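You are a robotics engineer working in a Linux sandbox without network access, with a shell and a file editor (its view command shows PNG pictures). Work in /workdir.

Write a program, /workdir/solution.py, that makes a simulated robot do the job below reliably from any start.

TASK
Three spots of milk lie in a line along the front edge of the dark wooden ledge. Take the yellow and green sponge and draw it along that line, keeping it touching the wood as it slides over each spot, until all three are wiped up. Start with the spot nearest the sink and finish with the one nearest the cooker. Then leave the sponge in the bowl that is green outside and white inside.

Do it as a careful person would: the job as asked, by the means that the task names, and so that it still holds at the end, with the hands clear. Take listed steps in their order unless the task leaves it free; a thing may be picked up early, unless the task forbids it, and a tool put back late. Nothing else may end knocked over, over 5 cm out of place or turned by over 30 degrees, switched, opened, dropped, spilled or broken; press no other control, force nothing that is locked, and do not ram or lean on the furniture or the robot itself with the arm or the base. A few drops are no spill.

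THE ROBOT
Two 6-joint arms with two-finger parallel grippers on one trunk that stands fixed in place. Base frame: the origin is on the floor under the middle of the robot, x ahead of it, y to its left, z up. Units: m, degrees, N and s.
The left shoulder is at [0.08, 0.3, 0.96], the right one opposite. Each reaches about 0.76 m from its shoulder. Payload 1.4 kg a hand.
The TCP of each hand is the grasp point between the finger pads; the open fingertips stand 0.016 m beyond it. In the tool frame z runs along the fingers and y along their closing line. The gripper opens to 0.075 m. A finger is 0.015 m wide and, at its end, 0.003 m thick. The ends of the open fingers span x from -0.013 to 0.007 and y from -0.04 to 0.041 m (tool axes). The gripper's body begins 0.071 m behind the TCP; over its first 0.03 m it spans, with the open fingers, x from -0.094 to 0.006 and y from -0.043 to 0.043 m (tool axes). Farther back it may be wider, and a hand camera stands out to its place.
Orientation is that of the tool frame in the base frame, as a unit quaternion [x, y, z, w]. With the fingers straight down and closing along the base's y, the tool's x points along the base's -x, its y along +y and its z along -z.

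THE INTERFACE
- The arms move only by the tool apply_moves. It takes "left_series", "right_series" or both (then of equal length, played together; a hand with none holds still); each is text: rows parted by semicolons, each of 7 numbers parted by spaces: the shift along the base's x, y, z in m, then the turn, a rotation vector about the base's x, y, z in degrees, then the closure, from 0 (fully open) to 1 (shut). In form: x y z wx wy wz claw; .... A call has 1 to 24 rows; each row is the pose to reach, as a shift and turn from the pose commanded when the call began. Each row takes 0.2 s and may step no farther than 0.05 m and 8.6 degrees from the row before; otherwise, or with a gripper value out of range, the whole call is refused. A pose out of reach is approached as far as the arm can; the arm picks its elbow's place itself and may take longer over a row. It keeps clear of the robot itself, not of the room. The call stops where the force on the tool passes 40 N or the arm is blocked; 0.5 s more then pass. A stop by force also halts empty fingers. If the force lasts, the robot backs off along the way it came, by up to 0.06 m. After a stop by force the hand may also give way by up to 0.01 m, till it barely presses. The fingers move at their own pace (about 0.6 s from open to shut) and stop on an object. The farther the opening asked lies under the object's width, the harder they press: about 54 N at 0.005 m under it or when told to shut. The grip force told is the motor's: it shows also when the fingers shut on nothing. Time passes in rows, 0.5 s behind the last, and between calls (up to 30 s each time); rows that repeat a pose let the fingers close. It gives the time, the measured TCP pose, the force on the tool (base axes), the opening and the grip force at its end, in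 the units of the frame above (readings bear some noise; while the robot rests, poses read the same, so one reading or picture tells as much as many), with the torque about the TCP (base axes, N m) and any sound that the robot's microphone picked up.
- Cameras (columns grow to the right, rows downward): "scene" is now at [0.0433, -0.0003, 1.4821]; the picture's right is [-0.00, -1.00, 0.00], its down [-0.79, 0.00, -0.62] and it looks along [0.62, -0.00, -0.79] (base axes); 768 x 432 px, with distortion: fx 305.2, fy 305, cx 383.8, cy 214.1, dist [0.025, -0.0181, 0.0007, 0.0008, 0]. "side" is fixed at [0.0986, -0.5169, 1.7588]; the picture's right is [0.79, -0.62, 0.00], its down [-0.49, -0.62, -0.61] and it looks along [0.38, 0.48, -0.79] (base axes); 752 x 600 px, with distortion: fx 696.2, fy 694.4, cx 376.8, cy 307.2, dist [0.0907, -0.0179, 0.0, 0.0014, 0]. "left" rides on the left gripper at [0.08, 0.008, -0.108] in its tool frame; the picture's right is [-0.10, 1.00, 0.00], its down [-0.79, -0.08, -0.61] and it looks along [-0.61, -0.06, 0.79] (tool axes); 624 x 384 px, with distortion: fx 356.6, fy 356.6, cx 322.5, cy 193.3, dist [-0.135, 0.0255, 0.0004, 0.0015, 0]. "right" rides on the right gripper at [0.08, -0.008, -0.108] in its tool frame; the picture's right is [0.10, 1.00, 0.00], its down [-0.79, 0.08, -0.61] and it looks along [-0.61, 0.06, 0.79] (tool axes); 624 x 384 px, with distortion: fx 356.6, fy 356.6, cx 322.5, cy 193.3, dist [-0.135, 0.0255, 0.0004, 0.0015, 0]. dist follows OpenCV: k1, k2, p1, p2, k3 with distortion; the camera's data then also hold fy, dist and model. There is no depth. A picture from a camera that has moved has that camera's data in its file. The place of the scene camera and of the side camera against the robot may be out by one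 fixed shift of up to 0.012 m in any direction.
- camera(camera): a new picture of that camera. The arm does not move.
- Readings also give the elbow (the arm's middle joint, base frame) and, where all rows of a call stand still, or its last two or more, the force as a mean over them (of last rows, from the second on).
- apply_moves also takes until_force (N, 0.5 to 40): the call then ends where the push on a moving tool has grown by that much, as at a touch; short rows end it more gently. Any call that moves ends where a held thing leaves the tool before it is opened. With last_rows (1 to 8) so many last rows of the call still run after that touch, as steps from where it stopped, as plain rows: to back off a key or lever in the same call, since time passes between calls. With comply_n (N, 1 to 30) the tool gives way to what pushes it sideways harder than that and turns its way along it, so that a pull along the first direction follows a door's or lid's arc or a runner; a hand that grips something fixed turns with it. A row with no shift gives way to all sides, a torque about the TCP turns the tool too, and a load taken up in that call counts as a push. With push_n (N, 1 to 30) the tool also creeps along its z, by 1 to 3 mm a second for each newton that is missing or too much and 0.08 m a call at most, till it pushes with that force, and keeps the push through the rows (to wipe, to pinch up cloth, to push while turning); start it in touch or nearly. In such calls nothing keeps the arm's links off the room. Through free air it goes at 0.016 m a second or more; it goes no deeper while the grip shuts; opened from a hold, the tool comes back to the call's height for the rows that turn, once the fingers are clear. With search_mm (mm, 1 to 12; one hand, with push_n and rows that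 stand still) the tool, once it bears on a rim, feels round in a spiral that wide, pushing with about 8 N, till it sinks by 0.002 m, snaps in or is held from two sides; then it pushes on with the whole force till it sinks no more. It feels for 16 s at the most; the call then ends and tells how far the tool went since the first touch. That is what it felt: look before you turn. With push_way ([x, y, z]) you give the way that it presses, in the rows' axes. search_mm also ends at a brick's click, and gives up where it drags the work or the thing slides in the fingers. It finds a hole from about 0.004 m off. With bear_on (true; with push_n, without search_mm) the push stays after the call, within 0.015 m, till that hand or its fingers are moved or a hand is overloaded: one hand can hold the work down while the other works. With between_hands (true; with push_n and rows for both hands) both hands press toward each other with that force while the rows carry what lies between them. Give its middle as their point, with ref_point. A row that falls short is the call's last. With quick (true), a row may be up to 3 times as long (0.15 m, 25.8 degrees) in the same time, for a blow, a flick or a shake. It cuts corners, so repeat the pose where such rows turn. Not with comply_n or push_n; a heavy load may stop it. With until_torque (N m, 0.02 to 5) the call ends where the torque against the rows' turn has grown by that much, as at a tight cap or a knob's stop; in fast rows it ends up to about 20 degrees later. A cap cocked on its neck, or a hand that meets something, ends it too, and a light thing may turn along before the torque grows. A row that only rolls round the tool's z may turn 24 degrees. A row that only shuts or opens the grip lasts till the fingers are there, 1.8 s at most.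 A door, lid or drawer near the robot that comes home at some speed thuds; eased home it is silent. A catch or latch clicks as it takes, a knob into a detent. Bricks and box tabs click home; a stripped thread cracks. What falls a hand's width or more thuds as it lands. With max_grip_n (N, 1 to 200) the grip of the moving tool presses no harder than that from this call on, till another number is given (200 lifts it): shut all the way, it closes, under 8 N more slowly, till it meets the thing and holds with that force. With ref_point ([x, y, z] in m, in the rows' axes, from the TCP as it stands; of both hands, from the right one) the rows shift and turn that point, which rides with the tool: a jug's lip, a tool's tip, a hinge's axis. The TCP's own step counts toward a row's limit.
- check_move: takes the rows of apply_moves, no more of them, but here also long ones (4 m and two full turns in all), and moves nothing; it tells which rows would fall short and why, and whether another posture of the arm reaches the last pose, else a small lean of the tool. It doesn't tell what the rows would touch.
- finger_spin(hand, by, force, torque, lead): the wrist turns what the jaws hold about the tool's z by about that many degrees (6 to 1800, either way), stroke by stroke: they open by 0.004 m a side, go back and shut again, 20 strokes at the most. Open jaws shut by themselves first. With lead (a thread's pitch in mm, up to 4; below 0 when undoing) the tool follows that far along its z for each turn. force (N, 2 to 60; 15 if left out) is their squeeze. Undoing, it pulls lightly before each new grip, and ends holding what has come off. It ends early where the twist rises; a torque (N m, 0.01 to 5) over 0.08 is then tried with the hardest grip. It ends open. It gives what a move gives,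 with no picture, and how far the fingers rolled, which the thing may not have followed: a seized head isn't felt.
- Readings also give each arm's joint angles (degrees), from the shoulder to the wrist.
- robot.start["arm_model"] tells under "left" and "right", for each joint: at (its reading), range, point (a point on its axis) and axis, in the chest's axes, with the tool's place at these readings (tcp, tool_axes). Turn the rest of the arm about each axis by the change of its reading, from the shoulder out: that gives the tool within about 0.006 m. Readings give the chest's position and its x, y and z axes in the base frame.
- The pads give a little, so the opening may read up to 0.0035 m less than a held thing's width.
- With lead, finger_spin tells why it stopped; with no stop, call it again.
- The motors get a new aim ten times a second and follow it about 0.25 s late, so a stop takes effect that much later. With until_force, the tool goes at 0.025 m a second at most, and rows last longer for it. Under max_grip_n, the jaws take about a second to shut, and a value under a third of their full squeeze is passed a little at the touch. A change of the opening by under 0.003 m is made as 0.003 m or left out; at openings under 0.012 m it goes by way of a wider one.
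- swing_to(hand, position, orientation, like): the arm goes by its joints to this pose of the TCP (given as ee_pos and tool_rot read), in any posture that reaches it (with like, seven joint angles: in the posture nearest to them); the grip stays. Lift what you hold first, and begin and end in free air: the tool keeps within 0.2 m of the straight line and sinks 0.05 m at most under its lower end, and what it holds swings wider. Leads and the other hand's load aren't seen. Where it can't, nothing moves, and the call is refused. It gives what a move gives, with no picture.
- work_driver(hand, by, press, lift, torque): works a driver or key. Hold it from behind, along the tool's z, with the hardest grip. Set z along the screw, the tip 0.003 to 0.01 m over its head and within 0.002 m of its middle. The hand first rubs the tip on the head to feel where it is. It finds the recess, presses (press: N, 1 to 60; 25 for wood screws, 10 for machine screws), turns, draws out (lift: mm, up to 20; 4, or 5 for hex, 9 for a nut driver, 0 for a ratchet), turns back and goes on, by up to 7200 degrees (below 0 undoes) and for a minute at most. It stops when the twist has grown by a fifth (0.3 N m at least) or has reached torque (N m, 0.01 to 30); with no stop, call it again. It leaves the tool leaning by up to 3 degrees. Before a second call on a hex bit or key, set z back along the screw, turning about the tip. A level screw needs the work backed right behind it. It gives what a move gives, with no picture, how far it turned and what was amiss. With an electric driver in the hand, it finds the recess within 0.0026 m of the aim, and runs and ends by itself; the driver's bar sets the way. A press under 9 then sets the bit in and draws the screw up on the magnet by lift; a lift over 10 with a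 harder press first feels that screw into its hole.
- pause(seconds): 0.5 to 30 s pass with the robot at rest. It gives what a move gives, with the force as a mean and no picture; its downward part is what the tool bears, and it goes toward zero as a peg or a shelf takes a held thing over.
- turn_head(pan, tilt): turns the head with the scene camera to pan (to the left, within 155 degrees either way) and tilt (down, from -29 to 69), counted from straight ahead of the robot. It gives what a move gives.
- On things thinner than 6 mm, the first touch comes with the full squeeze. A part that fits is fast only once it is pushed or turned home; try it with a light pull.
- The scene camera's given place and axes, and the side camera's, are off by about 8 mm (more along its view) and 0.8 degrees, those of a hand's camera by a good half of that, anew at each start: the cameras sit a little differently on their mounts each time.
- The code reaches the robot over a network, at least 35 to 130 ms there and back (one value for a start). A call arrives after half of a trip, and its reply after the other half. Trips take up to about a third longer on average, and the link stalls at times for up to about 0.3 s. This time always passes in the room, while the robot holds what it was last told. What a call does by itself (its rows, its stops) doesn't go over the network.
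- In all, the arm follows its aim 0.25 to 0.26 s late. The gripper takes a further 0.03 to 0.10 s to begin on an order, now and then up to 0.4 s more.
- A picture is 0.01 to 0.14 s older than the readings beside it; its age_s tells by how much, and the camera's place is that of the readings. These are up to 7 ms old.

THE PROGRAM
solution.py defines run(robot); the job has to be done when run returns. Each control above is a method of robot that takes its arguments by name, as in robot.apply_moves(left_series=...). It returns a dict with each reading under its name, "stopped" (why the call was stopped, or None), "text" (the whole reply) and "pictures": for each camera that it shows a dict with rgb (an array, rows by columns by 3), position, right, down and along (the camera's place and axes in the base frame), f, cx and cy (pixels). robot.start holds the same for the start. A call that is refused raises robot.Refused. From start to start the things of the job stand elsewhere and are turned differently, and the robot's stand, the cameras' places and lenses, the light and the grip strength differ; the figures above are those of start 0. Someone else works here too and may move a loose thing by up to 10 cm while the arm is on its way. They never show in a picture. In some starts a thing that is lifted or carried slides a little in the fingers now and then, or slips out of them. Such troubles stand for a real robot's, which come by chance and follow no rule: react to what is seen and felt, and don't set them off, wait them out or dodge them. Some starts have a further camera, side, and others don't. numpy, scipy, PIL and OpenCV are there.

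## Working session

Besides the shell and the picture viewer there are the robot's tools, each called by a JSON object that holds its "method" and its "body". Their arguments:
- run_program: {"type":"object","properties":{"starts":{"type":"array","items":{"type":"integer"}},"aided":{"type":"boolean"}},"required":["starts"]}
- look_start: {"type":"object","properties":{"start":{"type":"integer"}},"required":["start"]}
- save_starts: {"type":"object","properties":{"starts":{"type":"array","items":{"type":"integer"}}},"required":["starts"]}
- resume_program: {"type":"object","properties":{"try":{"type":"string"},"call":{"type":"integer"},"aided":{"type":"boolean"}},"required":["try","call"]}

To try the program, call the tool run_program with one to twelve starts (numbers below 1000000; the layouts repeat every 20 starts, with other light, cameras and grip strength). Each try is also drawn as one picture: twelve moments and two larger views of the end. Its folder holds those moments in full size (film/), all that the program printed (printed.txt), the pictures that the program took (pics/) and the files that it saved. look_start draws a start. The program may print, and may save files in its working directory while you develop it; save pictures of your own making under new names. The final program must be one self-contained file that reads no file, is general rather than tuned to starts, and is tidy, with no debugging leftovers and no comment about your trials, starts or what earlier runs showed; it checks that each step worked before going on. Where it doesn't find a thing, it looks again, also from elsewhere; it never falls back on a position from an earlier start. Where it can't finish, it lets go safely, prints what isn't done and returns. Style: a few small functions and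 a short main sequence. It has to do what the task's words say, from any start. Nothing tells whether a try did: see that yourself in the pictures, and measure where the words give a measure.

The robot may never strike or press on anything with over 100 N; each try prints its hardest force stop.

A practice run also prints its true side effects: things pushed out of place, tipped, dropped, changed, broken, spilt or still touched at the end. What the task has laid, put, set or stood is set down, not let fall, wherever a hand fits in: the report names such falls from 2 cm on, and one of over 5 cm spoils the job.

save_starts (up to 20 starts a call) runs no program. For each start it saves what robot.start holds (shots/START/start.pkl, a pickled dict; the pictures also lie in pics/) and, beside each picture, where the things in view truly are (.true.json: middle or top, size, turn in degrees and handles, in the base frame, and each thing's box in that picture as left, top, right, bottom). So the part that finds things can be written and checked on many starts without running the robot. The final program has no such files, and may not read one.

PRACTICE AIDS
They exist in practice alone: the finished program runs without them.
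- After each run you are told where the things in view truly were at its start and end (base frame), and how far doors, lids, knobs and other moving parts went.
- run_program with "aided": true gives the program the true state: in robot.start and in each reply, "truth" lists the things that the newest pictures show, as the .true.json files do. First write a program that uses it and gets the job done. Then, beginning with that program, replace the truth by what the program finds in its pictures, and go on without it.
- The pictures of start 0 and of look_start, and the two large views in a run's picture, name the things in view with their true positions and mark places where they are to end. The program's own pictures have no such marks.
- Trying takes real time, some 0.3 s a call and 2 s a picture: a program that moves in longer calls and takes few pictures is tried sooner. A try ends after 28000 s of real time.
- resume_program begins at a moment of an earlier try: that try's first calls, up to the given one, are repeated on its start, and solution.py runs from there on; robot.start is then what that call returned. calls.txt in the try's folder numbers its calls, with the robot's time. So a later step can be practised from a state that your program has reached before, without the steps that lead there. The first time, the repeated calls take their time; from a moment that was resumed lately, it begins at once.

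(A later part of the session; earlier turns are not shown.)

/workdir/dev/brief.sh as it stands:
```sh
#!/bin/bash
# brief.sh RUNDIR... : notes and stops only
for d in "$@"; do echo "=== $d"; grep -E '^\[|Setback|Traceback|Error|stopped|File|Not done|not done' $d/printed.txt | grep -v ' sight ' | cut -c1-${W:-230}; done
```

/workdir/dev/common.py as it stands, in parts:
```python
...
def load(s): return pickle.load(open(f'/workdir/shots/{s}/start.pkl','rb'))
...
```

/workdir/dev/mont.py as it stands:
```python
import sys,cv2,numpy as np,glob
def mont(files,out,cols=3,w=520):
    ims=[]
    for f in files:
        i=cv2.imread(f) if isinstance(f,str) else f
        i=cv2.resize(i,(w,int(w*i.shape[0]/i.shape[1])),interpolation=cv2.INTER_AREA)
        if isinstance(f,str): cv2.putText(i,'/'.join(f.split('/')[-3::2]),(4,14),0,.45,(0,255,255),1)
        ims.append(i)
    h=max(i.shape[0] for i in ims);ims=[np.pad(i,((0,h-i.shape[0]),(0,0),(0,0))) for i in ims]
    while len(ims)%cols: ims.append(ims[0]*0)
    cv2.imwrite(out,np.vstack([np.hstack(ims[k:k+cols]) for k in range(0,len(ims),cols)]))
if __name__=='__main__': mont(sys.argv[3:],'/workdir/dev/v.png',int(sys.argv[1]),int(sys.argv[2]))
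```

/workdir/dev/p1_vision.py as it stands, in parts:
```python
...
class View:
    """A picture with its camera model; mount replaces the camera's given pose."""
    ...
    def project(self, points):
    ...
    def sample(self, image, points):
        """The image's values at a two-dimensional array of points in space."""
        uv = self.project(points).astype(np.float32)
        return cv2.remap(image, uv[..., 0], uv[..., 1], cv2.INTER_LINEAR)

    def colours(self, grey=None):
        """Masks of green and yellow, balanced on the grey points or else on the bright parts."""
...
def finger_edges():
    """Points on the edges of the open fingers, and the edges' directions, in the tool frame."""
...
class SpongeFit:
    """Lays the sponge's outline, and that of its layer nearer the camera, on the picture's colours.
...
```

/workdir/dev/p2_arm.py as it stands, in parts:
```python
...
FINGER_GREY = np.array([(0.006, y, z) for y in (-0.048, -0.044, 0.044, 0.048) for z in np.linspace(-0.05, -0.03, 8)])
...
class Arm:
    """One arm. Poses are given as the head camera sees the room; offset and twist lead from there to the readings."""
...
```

```bash
cd /workdir && W=210 dev/brief.sh runs/005_start4; head -48 runs/005_start1/printed.txt | cut -c1-200
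```

```text
=== runs/005_start4
[   7.0] scene sponge=Sponge(p=array([ 0.6428, -0.1001,  0.91  ]), yaw=74.25478652453214, rest=0) bowl=[ 0.632 -0.292  0.978] spots=[[0.54, 0.259], [0.541, 0.134], [0.539, 0.01]] milk=3
[   7.0] fetch left inf Held(ang=[-0. -0.  0.] p=[-0.004  0.     0.023] yaw=74 rest=0) (inf, left, Held(ang=[-0. -0.  0.] p=[-0.004  0.     0.023] yaw=74 rest=0), None, None)
[   7.0] drag 2.349 (right, Held(ang=[-90.  52.   0.] p=[-0.      0.0003  0.0294] yaw=74 rest=0), [ 0.56 -0.12  0.91], 50.000)
[  28.3] pressed right pose=[ 0.639  -0.0947  0.9633] ang=[-15.4  55.5   1.5] lag=[-3.5  5.3 23.9] F=[-8.1, -1.7, 1.6] w=0.055 gf=0.4
[  31.2] dragged right pose=[ 0.568  -0.1163  0.9552] ang=[-40.1  55.5   4.1] lag=[ 8.2  3.5 15.8] F=[-4.3, -4.4, -1.1] w=0.055 gf=0.0
[  39.0] scene sponge=Sponge(p=array([ 0.5679, -0.1139,  0.91  ]), yaw=60.16278987067548, rest=0) bowl=[ 0.632 -0.292  0.978] spots=[[0.54, 0.259], [0.541, 0.134], [0.539, 0.01]] milk=3
[  39.0] fetch left inf Held(ang=[-0. -0.  0.] p=[-0.004  0.     0.023] yaw=60 rest=0) (2.400, right, Held(ang=[-0. 42.  0.] p=[-0.004   0.      0.0236] yaw=60 rest=0), [ 0.53 -0.1   0.91], -30.000)
         #50 r rows=1 t=60.1 p=[0.562, -0.1114, 0.9324] ang=[58.2 40.6 -1.2] F=[0.7, -0.6, 2.2] w=0.0409 gf=8.9 stopped in row 1 (right hand): the held thing left the tool; the commanded pose is now the measure
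[  61.5] align [-0.0074  0.0033  0.    ]
[  78.0] scene sponge=Sponge(p=array([ 0.5276, -0.0904,  0.91  ]), yaw=152.3166005244966, rest=0) bowl=[ 0.632 -0.292  0.978] spots=[[0.54, 0.259], [0.541, 0.134], [0.539, 0.01]] milk=3
[  78.0] fetch left 1.167 Held(ang=[-0. 42.  0.] p=[-0.014   0.      0.0236] yaw=-28 rest=0) (2.014, right, Held(ang=[-0. 38.  0.] p=[-0.004   0.      0.0239] yaw=-28 rest=0), [ 0.53 -0.1   0.91], -30.000)
Setback: the sponge is out of reach for this grip
[  92.6] scene sponge=Sponge(p=array([ 0.5275, -0.0906,  0.91  ]), yaw=152.78383864470456, rest=0) bowl=[ 0.632 -0.292  0.978] spots=[[0.54, 0.259], [0.541, 0.134], [0.539, 0.01]] milk=3
[  92.6] fetch left 2.611 Held(ang=[-0. 45.  0.] p=[-0.024   0.      0.0233] yaw=-27 rest=0) (3.415, right, Held(ang=[-0. 38.  0.] p=[-0.004   0.      0.0239] yaw=-27 rest=0), [ 0.53 -0.1   0.91], -30.000)
Setback: the sponge does not lie where it was seen
[ 111.4] scene sponge=Sponge(p=array([ 0.5275, -0.0905,  0.91  ]), yaw=152.8821770256173, rest=0) bowl=[ 0.632 -0.292  0.978] spots=[[0.54, 0.259], [0.541, 0.134], [0.539, 0.01]] milk=3
[ 111.4] fetch left 2.434 Held(ang=[-0. 45.  0.] p=[-0.024   0.      0.0233] yaw=-27 rest=0) (3.226, right, Held(ang=[-0. 38.  0.] p=[-0.004   0.      0.0239] yaw=-27 rest=0), [ 0.53 -0.1   0.91], -30.000)
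Setback: the sponge does not lie where it was seen
[ 128.2] scene sponge=Sponge(p=array([ 0.5276, -0.0904,  0.91  ]), yaw=152.85403432005208, rest=0) bowl=[ 0.632 -0.292  0.978] spots=[[0.54, 0.259], [0.541, 0.134], [0.539, 0.01]] milk=3
[ 128.2] fetch left 2.378 Held(ang=[-0. 45.  0.] p=[-0.024   0.      0.0233] yaw=-27 rest=0) (3.153, right, Held(ang=[-0. 38.  0.] p=[-0.004   0.      0.0239] yaw=-27 rest=0), [ 0.53 -0.1   0.91], -30.000)
Setback: the sponge does not lie where it was seen
[ 146.2] scene sponge=Sponge(p=array([ 0.5275, -0.0905,  0.91  ]), yaw=152.87639766751448, rest=0) bowl=[ 0.632 -0.292  0.978] spots=[[0.54, 0.259], [0.541, 0.134], [0.539, 0.01]] milk=3
[ 146.2] fetch left 2.849 Held(ang=[-0. 45.  0.] p=[-0.024   0.      0.0233] yaw=-27 rest=0) (3.666, right, Held(ang=[-0. 38.  0.] p=[-0.004   0.      0.0239] yaw=-27 rest=0), [ 0.53 -0.1   0.91], -30.000)
         #116 l rows=1 t=158.0 p=[0.5087, -0.0934, 0.9353] ang=[-31.4  44.3  -1.7] F=[0.0, 0.6, 0.6] w=0.0407 gf=7.6 stopped in row 1 (left hand): the held thing left the tool; the commanded pose is now the mea
[ 159.4] align [-0.006  -0.0037  0.    ]
[ 159.4] lane 0.095 10
[ 169.2] align [ 0.0029  0.003  -0.    ]
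[ 179.3] depth 0.016 -10
[ 181.7] stroke left pose=[0.5275 0.2733 0.9301] ang=[-9.  47.8  2.1] lag=[11.1 10.1 12.7] F=[2.5, 2.8, 2.6] w=0.0407 gf=8.1
[ 181.7] align None
[ 185.1] stroke left pose=[0.5238 0.1454 0.9318] ang=[-9.3 47.6  1. ] lag=[ 6.4  7.2 12.4] F=[-5.0, 2.8, 0.2] w=0.0407 gf=7.7
[ 185.1] align None
[ 188.5] stroke left pose=[0.5218 0.0207 0.9332] ang=[-9.3 47.   0.5] lag=[ 6.4  6.5 11.8] F=[-6.5, 6.3, 0.2] w=0.0407 gf=7.7
[ 188.5] align [ 0.0012 -0.0089  0.    ]
[ 190.8] stroke left pose=[ 0.521  -0.0518  0.9348] ang=[-9.6 46.6  0.4] lag=[ 5.9  5.3 11.4] F=[-5.7, 6.7, -1.4] w=0.0407 gf=7.7
[ 190.8] align [ 0.002   0.0056 -0.    ]
[ 192.6] hand over 3.020 [ 0.53 -0.02  0.91] 0.000
[ 208.2] scene sponge=Sponge(p=array([ 0.5305, -0.0215,  0.91  ]), yaw=-1.9880397429430703, rest=0) bowl=[ 0.632 -0.292  0.978] spots=[[0.54, 0.259], [0.541, 0.134], [0.539, 0.01]] milk=0
[ 208.2] fetch right 1.038 Held(ang=[-0. 38.  0.] p=[-0.004   0.      0.0239] yaw=-2 rest=0) (1.208, right, Held(ang=[-0. 38.  0.] p=[-0.004   0.      0.0239] yaw=-2 rest=0), [ 0.53 -0.02  0.91], 0.000)
[ 225.1] align [-0.0035 -0.0031  0.    ]
[ 225.1] bowl None [ 0.632 -0.292  0.978]
[ 230.5] align [ 0.002   0.0085 -0.    ]
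[ 230.5] bowl over [ 0.629 -0.292  0.978] [ 0.632 -0.292  0.978]
[ 237.2] down right pose=[ 0.6291 -0.292   0.9571] ang=[ 0.1 48.1  0.1] lag=[ 2.2  0.1 -2. ] F=[7.5, 0.2, 3.7] w=0.0422 gf=7.7
[ 245.0] scene sponge=None bowl=[ 0.626 -0.29   0.978] spots=[[0.54, 0.259], [0.541, 0.134], [0.539, 0.01]] milk=0
         #1 l rows=10 t=3.5 p=[0.251, 0.4789, 1.0175] ang=[30.  19.6  0.1] F=[-0.9, -3.7, -3.6] w=0.075 gf=0.0  
         #2 r rows=7 t=5.5 p=[0.2694, -0.401, 1.0151] ang=[-10.4  19.6  -0.2] F=[1.4, -0.6, 0.7] w=0.075 gf=0.1  
         #4 pic 0 scene sponge [0.559, -0.03, 0.926] yaw 84 top 0.942 bowl [0.51, -0.236, 0.944]
[   6.6] scene sponge=Sponge(p=array([ 0.5666, -0.039 ,  0.91  ]), yaw=83.87969470918208, rest=0) bowl=[ 0.519 -0.251  0.978] spots=[[0.485, 0.341], [0.487, 0.217], [0.486, 0.093]] milk=3
[   6.6] fetch left inf Held(ang=[-0. -0.  0.] p=[-0.004  0.     0.023] yaw=84 rest=0) (3.338, right, Held(ang=[  0.  30. -14.] p=[-0.004   0.      0.0293] yaw=84 rest=0), [ 0.476 -0.02   0.91 ], 10.0
         #5 r rows=19 t=12.2 p=[0.5245, -0.0782, 0.9981] ang=[ 83.5  29.6 -13.5] F=[-8.4, -3.7, -4.6] w=0.075 gf=0.0  
         #6 pic 1 right sponge [0.559, -0.03, 0.926] yaw 84 top 0.942 bowl [0.51, -0.236, 0.944]
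[  12.2] sight offset [  1.5  13.  -12.4] twist [ 2.7 -3.8 -1.2] share 0.907 right pose=[ 0.523  -0.0912  1.0105] ang=[ 81.4  32.9 -16.9] lag=[-4.  -3.  -0.2] F=[-8.4, -3.7, -4.6] w=0.075 gf=0.0
Setback: the sponge is out of reach for this grip
         #7 l rows=1 t=13.2 p=[0.2512, 0.4791, 1.0179] ang=[30.1 19.7 -0. ] F=[-0.7, -2.1, -0.6] w=0.075 gf=0.1  
         #8 r rows=1 t=13.9 p=[0.5245, -0.078, 0.9982] ang=[ 83.5  29.6 -13.5] F=[-5.2, -2.2, -1.3] w=0.075 gf=0.1  
         #9 r rows=7 t=15.9 p=[0.4858, -0.107, 1.0571] ang=[ 83.3  29.2 -13.2] F=[0.5, 0.7, -2.0] w=0.075 gf=0.0  
         #10 r rows=17 t=19.9 p=[0.272, -0.3881, 1.0087] ang=[-8.5 16.9 -3.6] F=[1.1, 1.5, 0.4] w=0.075 gf=0.0  
         #12 pic 2 scene sponge [0.559, -0.03, 0.926] yaw 84 top 0.942 bowl [0.51, -0.236, 0.944]
[  21.0] scene sponge=Sponge(p=array([ 0.5663, -0.039 ,  0.91  ]), yaw=83.29608876398439, rest=0) bowl=[ 0.519 -0.251  0.978] spots=[[0.485, 0.341], [0.487, 0.217], [0.486, 0.093]] milk=3
[  21.0] fetch left inf Held(ang=[-0. -0.  0.] p=[-0.004  0.     0.023] yaw=83 rest=0) (inf, left, Held(ang=[-0. -0.  0.] p=[-0.004  0.     0.023] yaw=83 rest=0), None, None)
[  21.0] drag 0.915 (right, Held(ang=[90. 45.  0.] p=[0.     0.0016 0.0303] yaw=-97 rest=0), [ 0.536 -0.     0.91 ], -40.000)
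         #13 r rows=15 t=26.9 p=[0.5071, -0.0397, 0.9908] ang=[-5.4 41.4 -2.5] F=[2.3, 3.1, 1.4] w=0.075 gf=0.1  
         #14 pic 3 right sponge [0.559, -0.03, 0.926] yaw 84 top 0.942 bowl [0.51, -0.236, 0.944]
[  26.9] sight offset [ 10.9  -1.9 -14.8] twist [ 3.2 -5.7 -1.5] share 1.000 right pose=[ 0.4962 -0.0378  1.0056] ang=[-6.9 46.7  1.3] lag=[-2.4 -2.9  4. ] F=[2.3, 3.1, 1.4] w=0.075 gf=0.1
         #15 r rows=3 t=28.2 p=[0.5418, -0.0381, 0.964] ang=[-5.3 39.7 -3.7] F=[-10.4, -6.4, -4.2] w=0.075 gf=0.1  
         #16 r rows=2 t=29.2 p=[0.5441, -0.0368, 0.9582] ang=[-5.3 39.5 -3.9] F=[-4.4, -3.1, -1.2] w=0.075 gf=0.1  
         #17 pic 4 right sponge [0.559, -0.03, 0.926] yaw 84 top 0.942 bowl [0.51, -0.236, 0.944]
[  29.2] sight offset [  9.5  -2.2 -14.1] twist [ 3.2 -5.9 -0.9] share 1.000 right pose=[ 0.5346 -0.0346  0.9723] ang=[-6.4 45.1 -0.1] lag=[-4.3 -0.8  3.2] F=[-4.4, -3.1, -1.2] w=0.075 gf=0.1
         #18 r rows=1 t=30.3 p=[0.5444, -0.0366, 0.9583] ang=[-5.3 39.6 -3.9] F=[-5.7, -3.4, -2.3] w=0.0549 gf=0.1  
         #19 r rows=6 t=32.1 p=[0.5762, -0.0375, 0.9443] ang=[-5.4 40.8 -3. ] F=[-11.0, -5.9, -0.1] w=0.0549 gf=0.1  
[  32.1] pressed right pose=[ 0.5667 -0.0353  0.9584] ang=[-6.4 46.4  0.8] lag=[-1.3  3.9 18.1] F=[-11.0, -5.9, -0.1] w=0.0549 gf=0.1
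         #20 pic 5 right sponge [0.579, -0.028, 0.926] yaw 84 top 0.943 bowl [0.51, -0.236, 0.944]
         #21 r rows=10 t=34.9 p=[0.5588, -0.0002, 0.9453] ang=[49.7 42.1  0.2] F=[7.1, 3.3, 4.2] w=0.0549 gf=0.0  
[  34.9] dragged right pose=[0.5493 0.002  0.9594] ang=[48.7 48.4 -2.3] lag=[12.2  0.8 19.1] F=[7.1, 3.3, 4.2] w=0.0549 gf=0.0
         #22 pic 6 right sponge [0.563, 0.016, 0.926] yaw -43 top 0.942 bowl [0.51, -0.236, 0.944]
         #23 r rows=1 t=36.0 p=[0.5573, 0.001, 0.9442] ang=[50.  42.   0.6] F=[1.6, 0.5, 2.0] w=0.075 gf=0.0  
         #24 r rows=8 t=38.2 p=[0.508, -0.0402, 1.0054] ang=[49.9 42.1  0.6] F=[3.9, 2.3, 1.2] w=0.075 gf=0.1  
         #25 r rows=15 t=41.8 p=[0.2797, -0.4027, 1.0053] ang=[-9.1 14.6 -4.2] F=[-2.9, 1.8, -3.6] w=0.075 gf=0.1  
         #27 pic 7 scene sponge [0.563, 0.014, 0.926] yaw -46 top 0.942 bowl [0.51, -0.236, 0.944]
[  42.8] scene sponge=Sponge(p=array([0.57  , 0.0065, 0.91  ]), yaw=134.22795094307884, rest=0) bowl=[ 0.519 -0.251  0.978] spots=[[0.485, 0.341], [0.487, 0.217], [0.486, 0.093]] milk=3
[  42.8] fetch left 0.567 Held(ang=[-0. 38.  0.] p=[-0.014   0.      0.0239] yaw=-46 rest=0) (0.736, left, Held(ang=[-0. 38.  0.] p=[-0.014   0.      0.0239] yaw=-46 rest=0), [ 0.536 -0.     0.91 ], -
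         #28 l rows=17 t=47.9 p=[0.5133, 0.0537, 0.9962] ang=[-45.3  38.4   0.2] F=[-10.6, 5.4, -4.8] w=0.075 gf=0.0  
         #29 pic 8 left sponge [0.563, 0.014, 0.926] yaw -46 top 0.942 bowl [0.51, -0.236, 0.944]
[  47.9] sight offset [0. 0. 0.] twist [0. 0. 0.] share 0.600 left pose=[0.5133 0.0537 0.9962] ang=[-45.3  38.4   0.2] lag=[-2.2  3.7  3.3] F=[-10.6, 5.4, -4.8] w=0.075 gf=0.0
Setback: the sponge does not lie where it was seen
         #30 l rows=1 t=48.8 p=[0.5131, 0.0533, 0.9962] ang=[-45.4  38.4   0.1] F=[-4.6, 2.8, -2.4] w=0.075 gf=0.1  
         #31 l rows=7 t=50.8 p=[0.4717, 0.0846, 1.0573] ang=[-45.3  38.3   0.4] F=[6.1, -3.0, 4.8] w=0.075 gf=0.0  
         #32 l rows=16 t=54.6 p=[0.2503, 0.4778, 1.0213] ang=[30.2 20.1  0.2] F=[-2.6, -3.1, -3.6] w=0.075 gf=0.0  
         #33 r rows=1 t=55.4 p=[0.28, -0.403, 1.0061] ang=[-9.1 14.8 -4.3] F=[-1.1, 0.4, -2.2] w=0.075 gf=0.2  
         #35 pic 9 scene sponge [0.563, 0.014, 0.926] yaw -46 top 0.942 bowl [0.51, -0.236, 0.944]
[  56.4] scene sponge=Sponge(p=array([0.57  , 0.0064, 0.91  ]), yaw=133.8902660643874, rest=0) bowl=[ 0.518 -0.25   0.978] spots=[[0.485, 0.341], [0.487, 0.217], [0.486, 0.093]] milk=3
[  56.4] fetch left 0.567 Held(ang=[-0. 38.  0.] p=[-0.014   0.      0.0239] yaw=-46 rest=0) (0.736, left, Held(ang=[-0. 38.  0.] p=[-0.014   0.      0.0239] yaw=-46 rest=0), [ 0.536 -0.     0.91 ], -
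```

```bash
cd /workdir && grep -E ' sight |pic .* left' runs/005_start4/printed.txt | cut -c1-170; grep -E ' sight ' runs/005_start1/printed.txt | cut -c1-150; cd dev; cat > t6.py <<'EOF'
import sys,types
exec(open('p1_vision.py').read()+open('p2_arm.py').read()+open('p3_plan.py').read())
import pickle
from mont import mont
from common import load
ims=[]
for run,s,idx in (('005_start1',1,(8,24)),('005_start4',4,(15,17))):
    L=pickle.load(open(f'../runs/{run}/log.pkl','rb'))
    robot=types.SimpleNamespace(start=load(s));A={k:Arm(robot,k) for k in ('left','right')}
    for i in idx:
        n,cam,r=L[i];arm=A[cam];p=r['pictures'][cam];v=View(p,arm.mount)
        fit=SpongeFit(v,FINGER_GREY)
        im=p['rgb'][...,::-1].copy();g,y,gl=v.colours(FINGER_GREY)
        m=im//3;m[g>0]=(0,160,0);m[y>0]=(0,220,220);m[gl>0]=(200,100,0)
        for u in v.project(finger_edges()[0]): cv2.circle(im,tuple(np.round(u).astype(int)),1,(0,0,255),-1)
        print(run,i,arm.mount.p)
        ims+=[im,m]
mont(ims,'v.png',2,624)
EOF
python t6.py
```

```text
[  12.6] sight offset [ 2.4 -6.1  2.5] twist [-2.3 -0.6  1. ] share 0.900 right pose=[ 0.5689 -0.0934  0.9991] ang=[-14.2  53.1  -1.9] lag=[-1.4 -0.3  3.2] F=[-8.7, -6.4,
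[  16.0] sight offset [ 14.8 -16.4   2.5] twist [-4.7 -8.1  1.7] share 0.836 right pose=[ 0.5894 -0.0788  0.9738] ang=[-14.9  60.7  -0.1] lag=[-0.6  1.8  8.3] F=[0.2, 1.6
[  20.4] sight offset [ 0.  -6.9  2. ] twist [-1.8  0.   1.5] share 0.821 right pose=[ 0.6141 -0.0985  0.9648] ang=[-15.8  43.1  -0.1] lag=[-0.6  1.2 -2.7] F=[6.7, 4.2, 2
[  24.5] sight offset [ 11.  -11.5   3.7] twist [-4.2 -6.8  1.5] share 0.836 right pose=[ 0.5894 -0.0835  0.9708] ang=[-15.4  58.3  -0.6] lag=[-0.   0.8 -7.8] F=[6.5, 2.7
[  43.7] sight offset [-4.9  3.6 -0.8] twist [ 1.5 -0.8  0.6] share 0.850 right pose=[ 0.5325 -0.1689  1.0045] ang=[58.8 44.6  7.6] lag=[-5.5 -0.8  7.4] F=[-10.7, -1.0, -
[  47.2] sight offset [-4.3  1.8 -2. ] twist [ 2.9 -1.2  1.4] share 0.857 right pose=[ 0.549  -0.1417  0.9676] ang=[61.1 44.3  0.9] lag=[-10.8   3.    6.6] F=[-6.0, -0.6,
[  51.1] sight offset [-4.9  3.1 -1.8] twist [ 2.  -1.   0.4] share 0.957 right pose=[ 0.5525 -0.145   0.9706] ang=[59.3 42.4 -0.5] lag=[-5.5  1.9 10.6] F=[-0.5, 0.7, 1.5
[  55.1] sight offset [-4.7  4.5 -2.6] twist [ 3.5 -0.7  2.4] share 0.807 right pose=[ 0.5507 -0.1456  0.9695] ang=[61.7 44.1  0.5] lag=[-5.3  0.1  8.8] F=[1.6, 1.1, 0.7]
         #65 pic 14 left sponge [0.519, -0.098, 0.926] yaw -28 top 0.942 bowl [0.619, -0.294, 0.944]
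[  83.7] sight offset [  9.2 -14.4  -1.6] twist [-0.8 -4.8  3.9] share 0.879 left pose=[ 0.4557 -0.0321  0.998 ] ang=[-23.2  46.9   1.3] lag=[-0.5  3.5  3.8] F=[-7.6, 7.4
         #73 pic 16 left sponge [0.519, -0.098, 0.926] yaw -28 top 0.942 bowl [0.619, -0.294, 0.944]
[  97.9] sight offset [  8.  -12.   -1.9] twist [-0.3 -5.   4.4] share 0.964 left pose=[ 0.4526 -0.0419  0.9954] ang=[-26.3  45.    0.2] lag=[-1.9  4.8  2.8] F=[-8.7, 8.7
         #78 pic 17 left sponge [0.519, -0.098, 0.926] yaw -28 top 0.942 bowl [0.619, -0.294, 0.944]
[ 102.4] sight offset [  8.  -12.   -1.9] twist [-0.3 -5.   4.4] share 0.693 left pose=[ 0.4754 -0.0636  0.9592] ang=[-26.9  44.3   0.1] lag=[-0.7  1.  -3.1] F=[3.6, -3.0
         #86 pic 19 left sponge [0.519, -0.098, 0.926] yaw -28 top 0.942 bowl [0.619, -0.294, 0.944]
[ 116.7] sight offset [  7.6 -12.4  -1.4] twist [-0.5 -4.3  4.4] share 0.929 left pose=[ 0.4547 -0.0399  0.9957] ang=[-26.2  44.7  -0.6] lag=[1.  4.1 4. ] F=[1.1, -1.3, 1
         #89 pic 20 left sponge [0.519, -0.098, 0.926] yaw -28 top 0.942 bowl [0.619, -0.294, 0.944]
[ 119.1] sight offset [  7.6 -12.4  -1.4] twist [-0.5 -4.3  4.4] share 0.700 left pose=[ 0.477  -0.0648  0.9665] ang=[-26.9  44.7  -0.4] lag=[-1.3  3.8  2.6] F=[-5.7, 5.7
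         #97 pic 22 left sponge [0.519, -0.098, 0.926] yaw -28 top 0.942 bowl [0.619, -0.294, 0.944]
[ 133.7] sight offset [ 10.5 -12.1  -1.1] twist [-0.6 -5.8  5.2] share 0.914 left pose=[ 0.4484 -0.0391  0.9936] ang=[-25.5  46.4   0.4] lag=[-2.1  5.3  1.7] F=[-7.4, 8.2
         #100 pic 23 left sponge [0.519, -0.098, 0.926] yaw -28 top 0.942 bowl [0.619, -0.294, 0.944]
[ 136.0] sight offset [ 10.4 -10.6  -3.3] twist [ 0.2 -7.3  8.9] share 0.671 left pose=[ 0.4754 -0.0659  0.9693] ang=[-23.   46.1   1.1] lag=[-2.9  0.8  4.2] F=[-5.6, 4.6
         #102 pic 24 left sponge [0.519, -0.098, 0.926] yaw -28 top 0.942 bowl [0.619, -0.294, 0.944]
[ 137.1] sight offset [ 10.4 -10.6  -3.3] twist [ 0.2 -7.3  8.9] share 0.779 left pose=[ 0.475  -0.0649  0.9676] ang=[-27.2  45.5  -0.1] lag=[-1.  -1.   0.3] F=[5.1, -5.6
         #110 pic 26 left sponge [0.519, -0.098, 0.926] yaw -28 top 0.942 bowl [0.619, -0.294, 0.944]
[ 151.5] sight offset [  2.4 -12.9  -3.2] twist [ 0.1 -1.4  2.6] share 0.943 left pose=[ 0.4601 -0.0372  0.9958] ang=[-32.4  40.2  -3.3] lag=[-1.2  4.8  3.6] F=[-7.6, 7.0
         #113 pic 27 left sponge [0.519, -0.098, 0.926] yaw -28 top 0.942 bowl [0.619, -0.294, 0.944]
[ 153.9] sight offset [  1.5 -11.6  -1.5] twist [ 0.5 -2.1  4.5] share 0.586 left pose=[ 0.4774 -0.0654  0.9639] ang=[-25.3  45.7   0.6] lag=[-1.1  1.9  7.4] F=[-0.7, 1.7
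[ 213.2] sight offset [ 2.5 -1.6 -0.1] twist [-1.5 -1.   2.7] share 0.950 right pose=[ 0.4736 -0.0343  0.9928] ang=[-2.2 38.7 -4.5] lag=[-1.3 -0.6  2.4] F=[-5.5, -7.4, -3
[ 215.8] sight offset [ 2.2 -4.7 -0.6] twist [-1.6 -1.1  3.5] share 0.757 right pose=[ 0.4998 -0.0176  0.9692] ang=[-1.5 38.4 -0.3] lag=[-3.5 -1.5  3.9] F=[-5.3, -4.1, -1
[ 219.8] sight offset [ 2.5 -4.5 -0.2] twist [-1.7 -1.2  3.5] share 0.914 right pose=[ 0.5    -0.0202  0.9706] ang=[-2.3 38.4 -0.5] lag=[-1.   1.6  2.4] F=[3.5, 2.6, 1.8]
[  12.2] sight offset [  1.5  13.  -12.4] twist [ 2.7 -3.8 -1.2] share 0.907 right pose=[ 0.523  -0.0912  1.0105] ang=[ 81.4  32.9 -16.9] lag=[-4.  -3
[  26.9] sight offset [ 10.9  -1.9 -14.8] twist [ 3.2 -5.7 -1.5] share 1.000 right pose=[ 0.4962 -0.0378  1.0056] ang=[-6.9 46.7  1.3] lag=[-2.4 -2.9 
[  29.2] sight offset [  9.5  -2.2 -14.1] twist [ 3.2 -5.9 -0.9] share 1.000 right pose=[ 0.5346 -0.0346  0.9723] ang=[-6.4 45.1 -0.1] lag=[-4.3 -0.8 
[  47.9] sight offset [0. 0. 0.] twist [0. 0. 0.] share 0.600 left pose=[0.5133 0.0537 0.9962] ang=[-45.3  38.4   0.2] lag=[-2.2  3.7  3.3] F=[-10.6, 
[  61.8] sight offset [ 19.5 -33.  -20.6] twist [-9.2 -4.8 -2.5] share 0.671 left pose=[0.4958 0.0853 1.0181] ang=[-48.3  48.2  -2.5] lag=[-0.3  2.2  
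[  75.4] sight offset [ 19.5 -33.  -20.6] twist [-9.2 -4.8 -2.5] share 0.707 left pose=[0.5024 0.0622 0.9956] ang=[-44.7  45.1   0.1] lag=[-0.8  0.3  
[  88.9] sight offset [ 19.5 -33.  -20.6] twist [-9.2 -4.8 -2.5] share 0.757 left pose=[0.502  0.0644 0.997 ] ang=[-44.7  45.3  -0.1] lag=[-0.9  2.9  
[ 102.6] sight offset [ 19.5 -33.  -20.6] twist [-9.2 -4.8 -2.5] share 0.764 left pose=[0.5007 0.0632 0.9926] ang=[-44.4  45.3  -0.2] lag=[-2.1  1.9  
[ 116.0] sight offset [ 19.5 -33.  -20.6] twist [-9.2 -4.8 -2.5] share 0.807 left pose=[0.5014 0.064  0.9935] ang=[-44.7  45.1   0.1] lag=[-1.6  2.6  
[ 129.5] sight offset [ 19.5 -33.  -20.6] twist [-9.2 -4.8 -2.5] share 0.657 left pose=[0.4999 0.0628 0.9959] ang=[-44.6  45.1   0.1] lag=[-2.8  1.4  
[ 143.0] sight offset [ 19.5 -33.  -20.6] twist [-9.2 -4.8 -2.5] share 0.771 left pose=[0.5032 0.0627 0.9987] ang=[-44.6  45.3  -0. ] lag=[0.2 1.5 6.4
[ 156.6] sight offset [ 19.5 -33.  -20.6] twist [-9.2 -4.8 -2.5] share 0.814 left pose=[0.503  0.0652 0.9961] ang=[-44.6  45.2  -0.1] lag=[0.1 3.7 3.8
[ 170.1] sight offset [ 19.5 -33.  -20.6] twist [-9.2 -4.8 -2.5] share 0.750 left pose=[0.5029 0.0623 0.9966] ang=[-44.7  45.4   0.1] lag=[-0.3  0.8  
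005_start1 8 [ 0.08079995  0.01292039 -0.11033516]
005_start1 24 [ 0.08079995  0.01292039 -0.11033516]Traceback (most recent call last):
  File "/workdir/dev/t6.py", line 11, in <module>
    n,cam,r=L[i];arm=A[cam];p=r['pictures'][cam];v=View(p,arm.mount)
                     ~^^^^^
KeyError: 'scene'
```

View /workdir/dev/v.png

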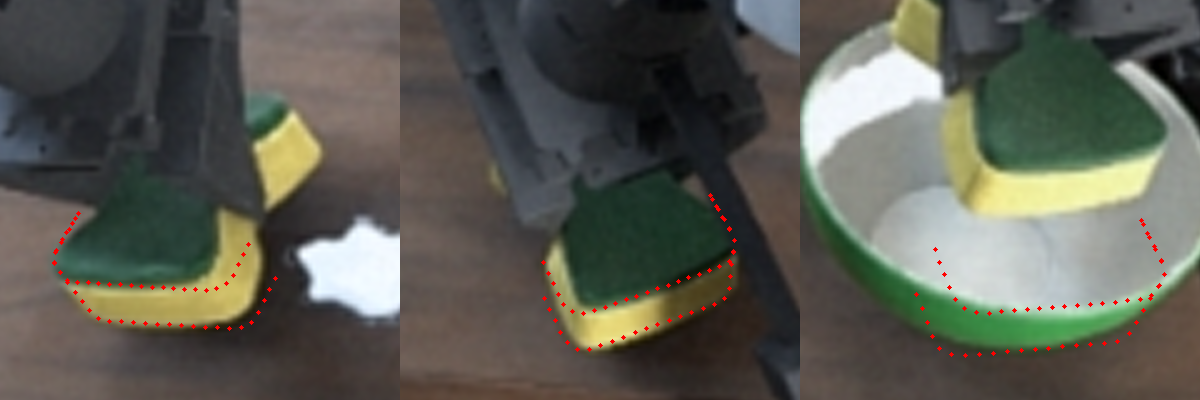

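```bash
cd /workdir/dev; sed -i 's/4,(15,17)/4,(17,23)/' t6.py; python t6.py
```

```text
005_start1 8 [ 0.08079995  0.01292039 -0.11033516]
005_start1 24 [ 0.08079995  0.01292039 -0.11033516]
005_start4 17 [ 0.08955171  0.00826363 -0.11175523]
005_start4 23 [ 0.08955171  0.00826363 -0.11175523]
```

View /workdir/dev/v.png

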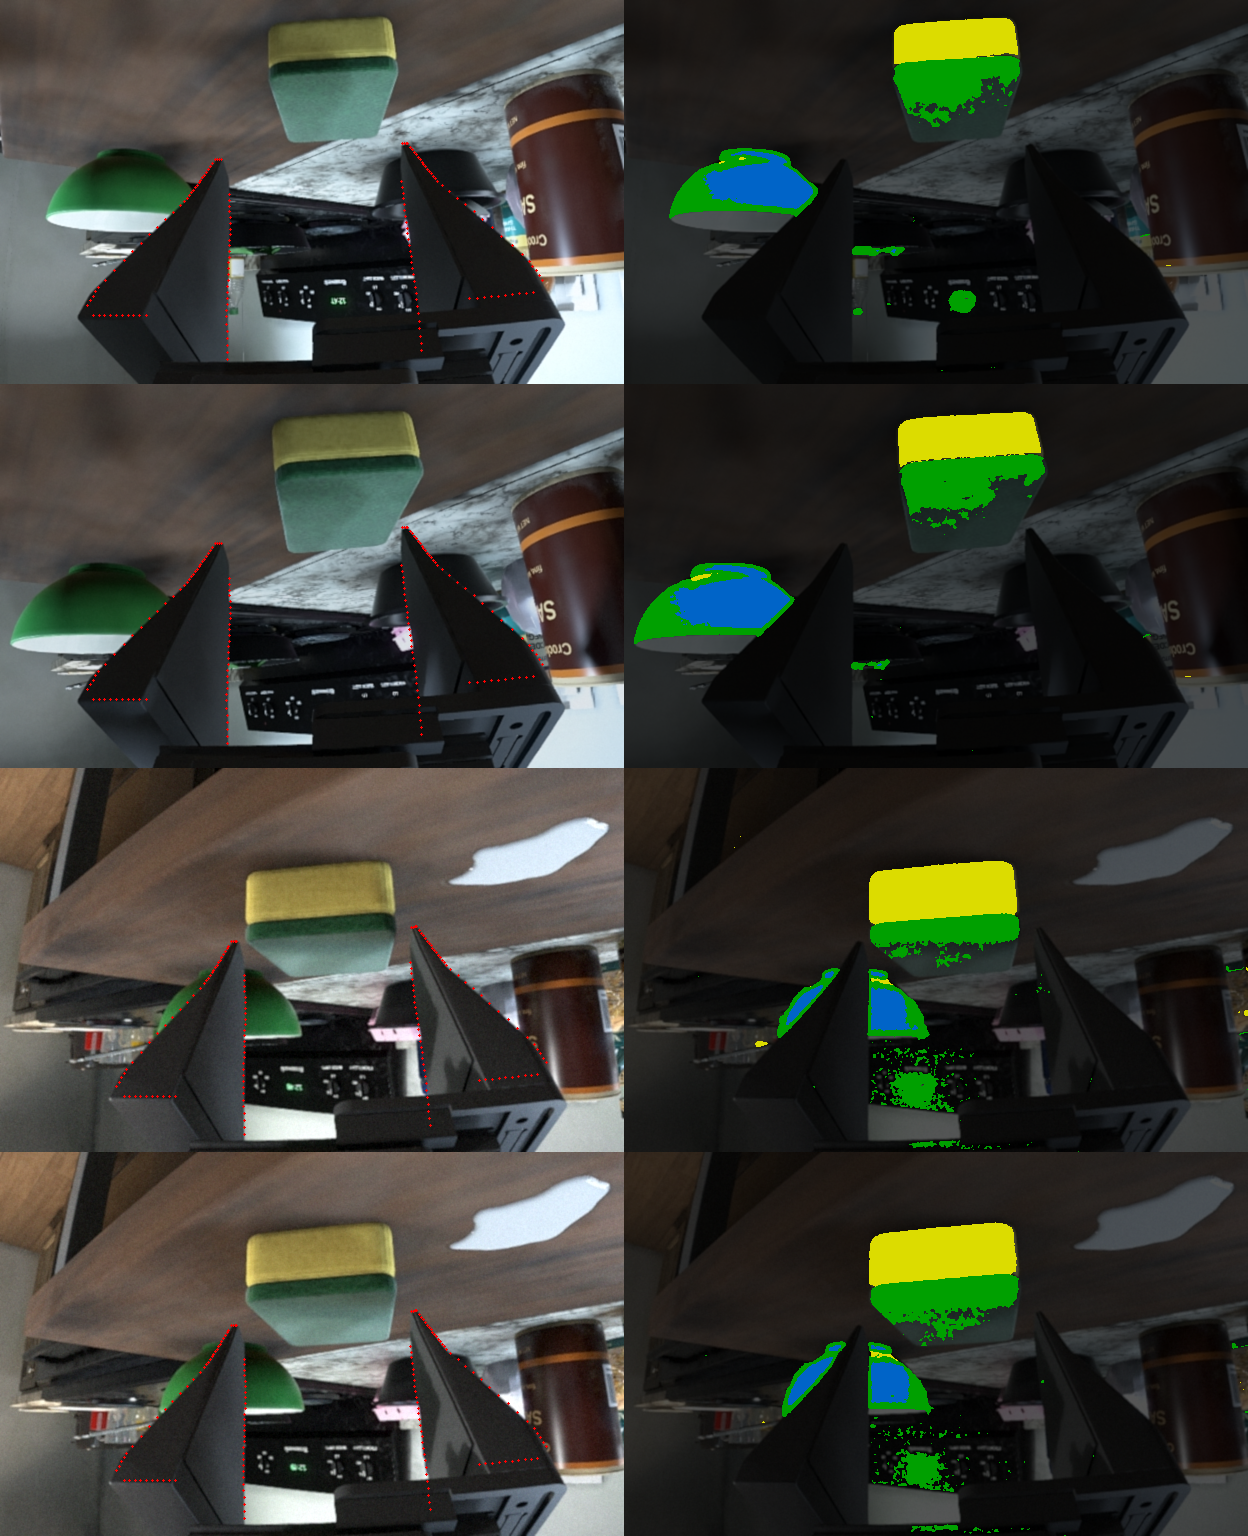

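```bash
cd /workdir/dev; cat > t7.py <<'EOF'
import sys,types
exec(open('p1_vision.py').read()+open('p2_arm.py').read()+open('p3_plan.py').read())
import pickle
from mont import mont
from common import load
ims=[]
for run,s,idx in (('005_start1',1,(8,4)),('005_start4',4,(17,2)),('005_start11',11,(2,)),('005_start18',18,(2,))):
    L=pickle.load(open(f'../runs/{run}/log.pkl','rb'))
    robot=types.SimpleNamespace(start=load(s));A={k:Arm(robot,k) for k in ('left','right')}
    for i in idx:
        n,cam,r=L[i];arm=A[cam];p=r['pictures'][cam];v=View(p,arm.mount)
        log = np.log(cv2.GaussianBlur(v.rgb, (0, 0), 0.8) + 6)
        tint = np.dstack([log[..., 1] - log[..., 0], log[..., 1] - log[..., 2]])
        ne=np.median(v.sample(tint,FINGER_GREY[None])[0],axis=0);t=tint-ne
        print(run,i,ne.round(2),np.median(v.sample(v.rgb,FINGER_GREY[None])[0],axis=0))
        c=lambda a:cv2.applyColorMap(np.clip(128+a*128/0.4,0,255).astype(np.uint8),cv2.COLORMAP_JET)
        ims+=[p['rgb'][:260,100:520,::-1].copy(),c(t[:260,100:520,0]),c(t[:260,100:520,1])]
mont(ims,'v.png',3,420)
EOF
python t7.py
```

```text
005_start1 8 [-0.03  0.04] [22.15625  21.615234 20.839844]
005_start1 4 [ 0.03 -0.02] [34.16748  35.728027 38.588867]
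005_start4 17 [-0.04  0.03] [35.87451  33.945312 33.682617]
005_start4 2 [-0.02  0.03] [33.058105 32.10547  31.525879]
005_start11 2 [-0.04  0.06] [30.388184 29.026367 26.623047]
005_start18 2 [-0.05  0.02] [32.11328 30.65625 29.34375]
```

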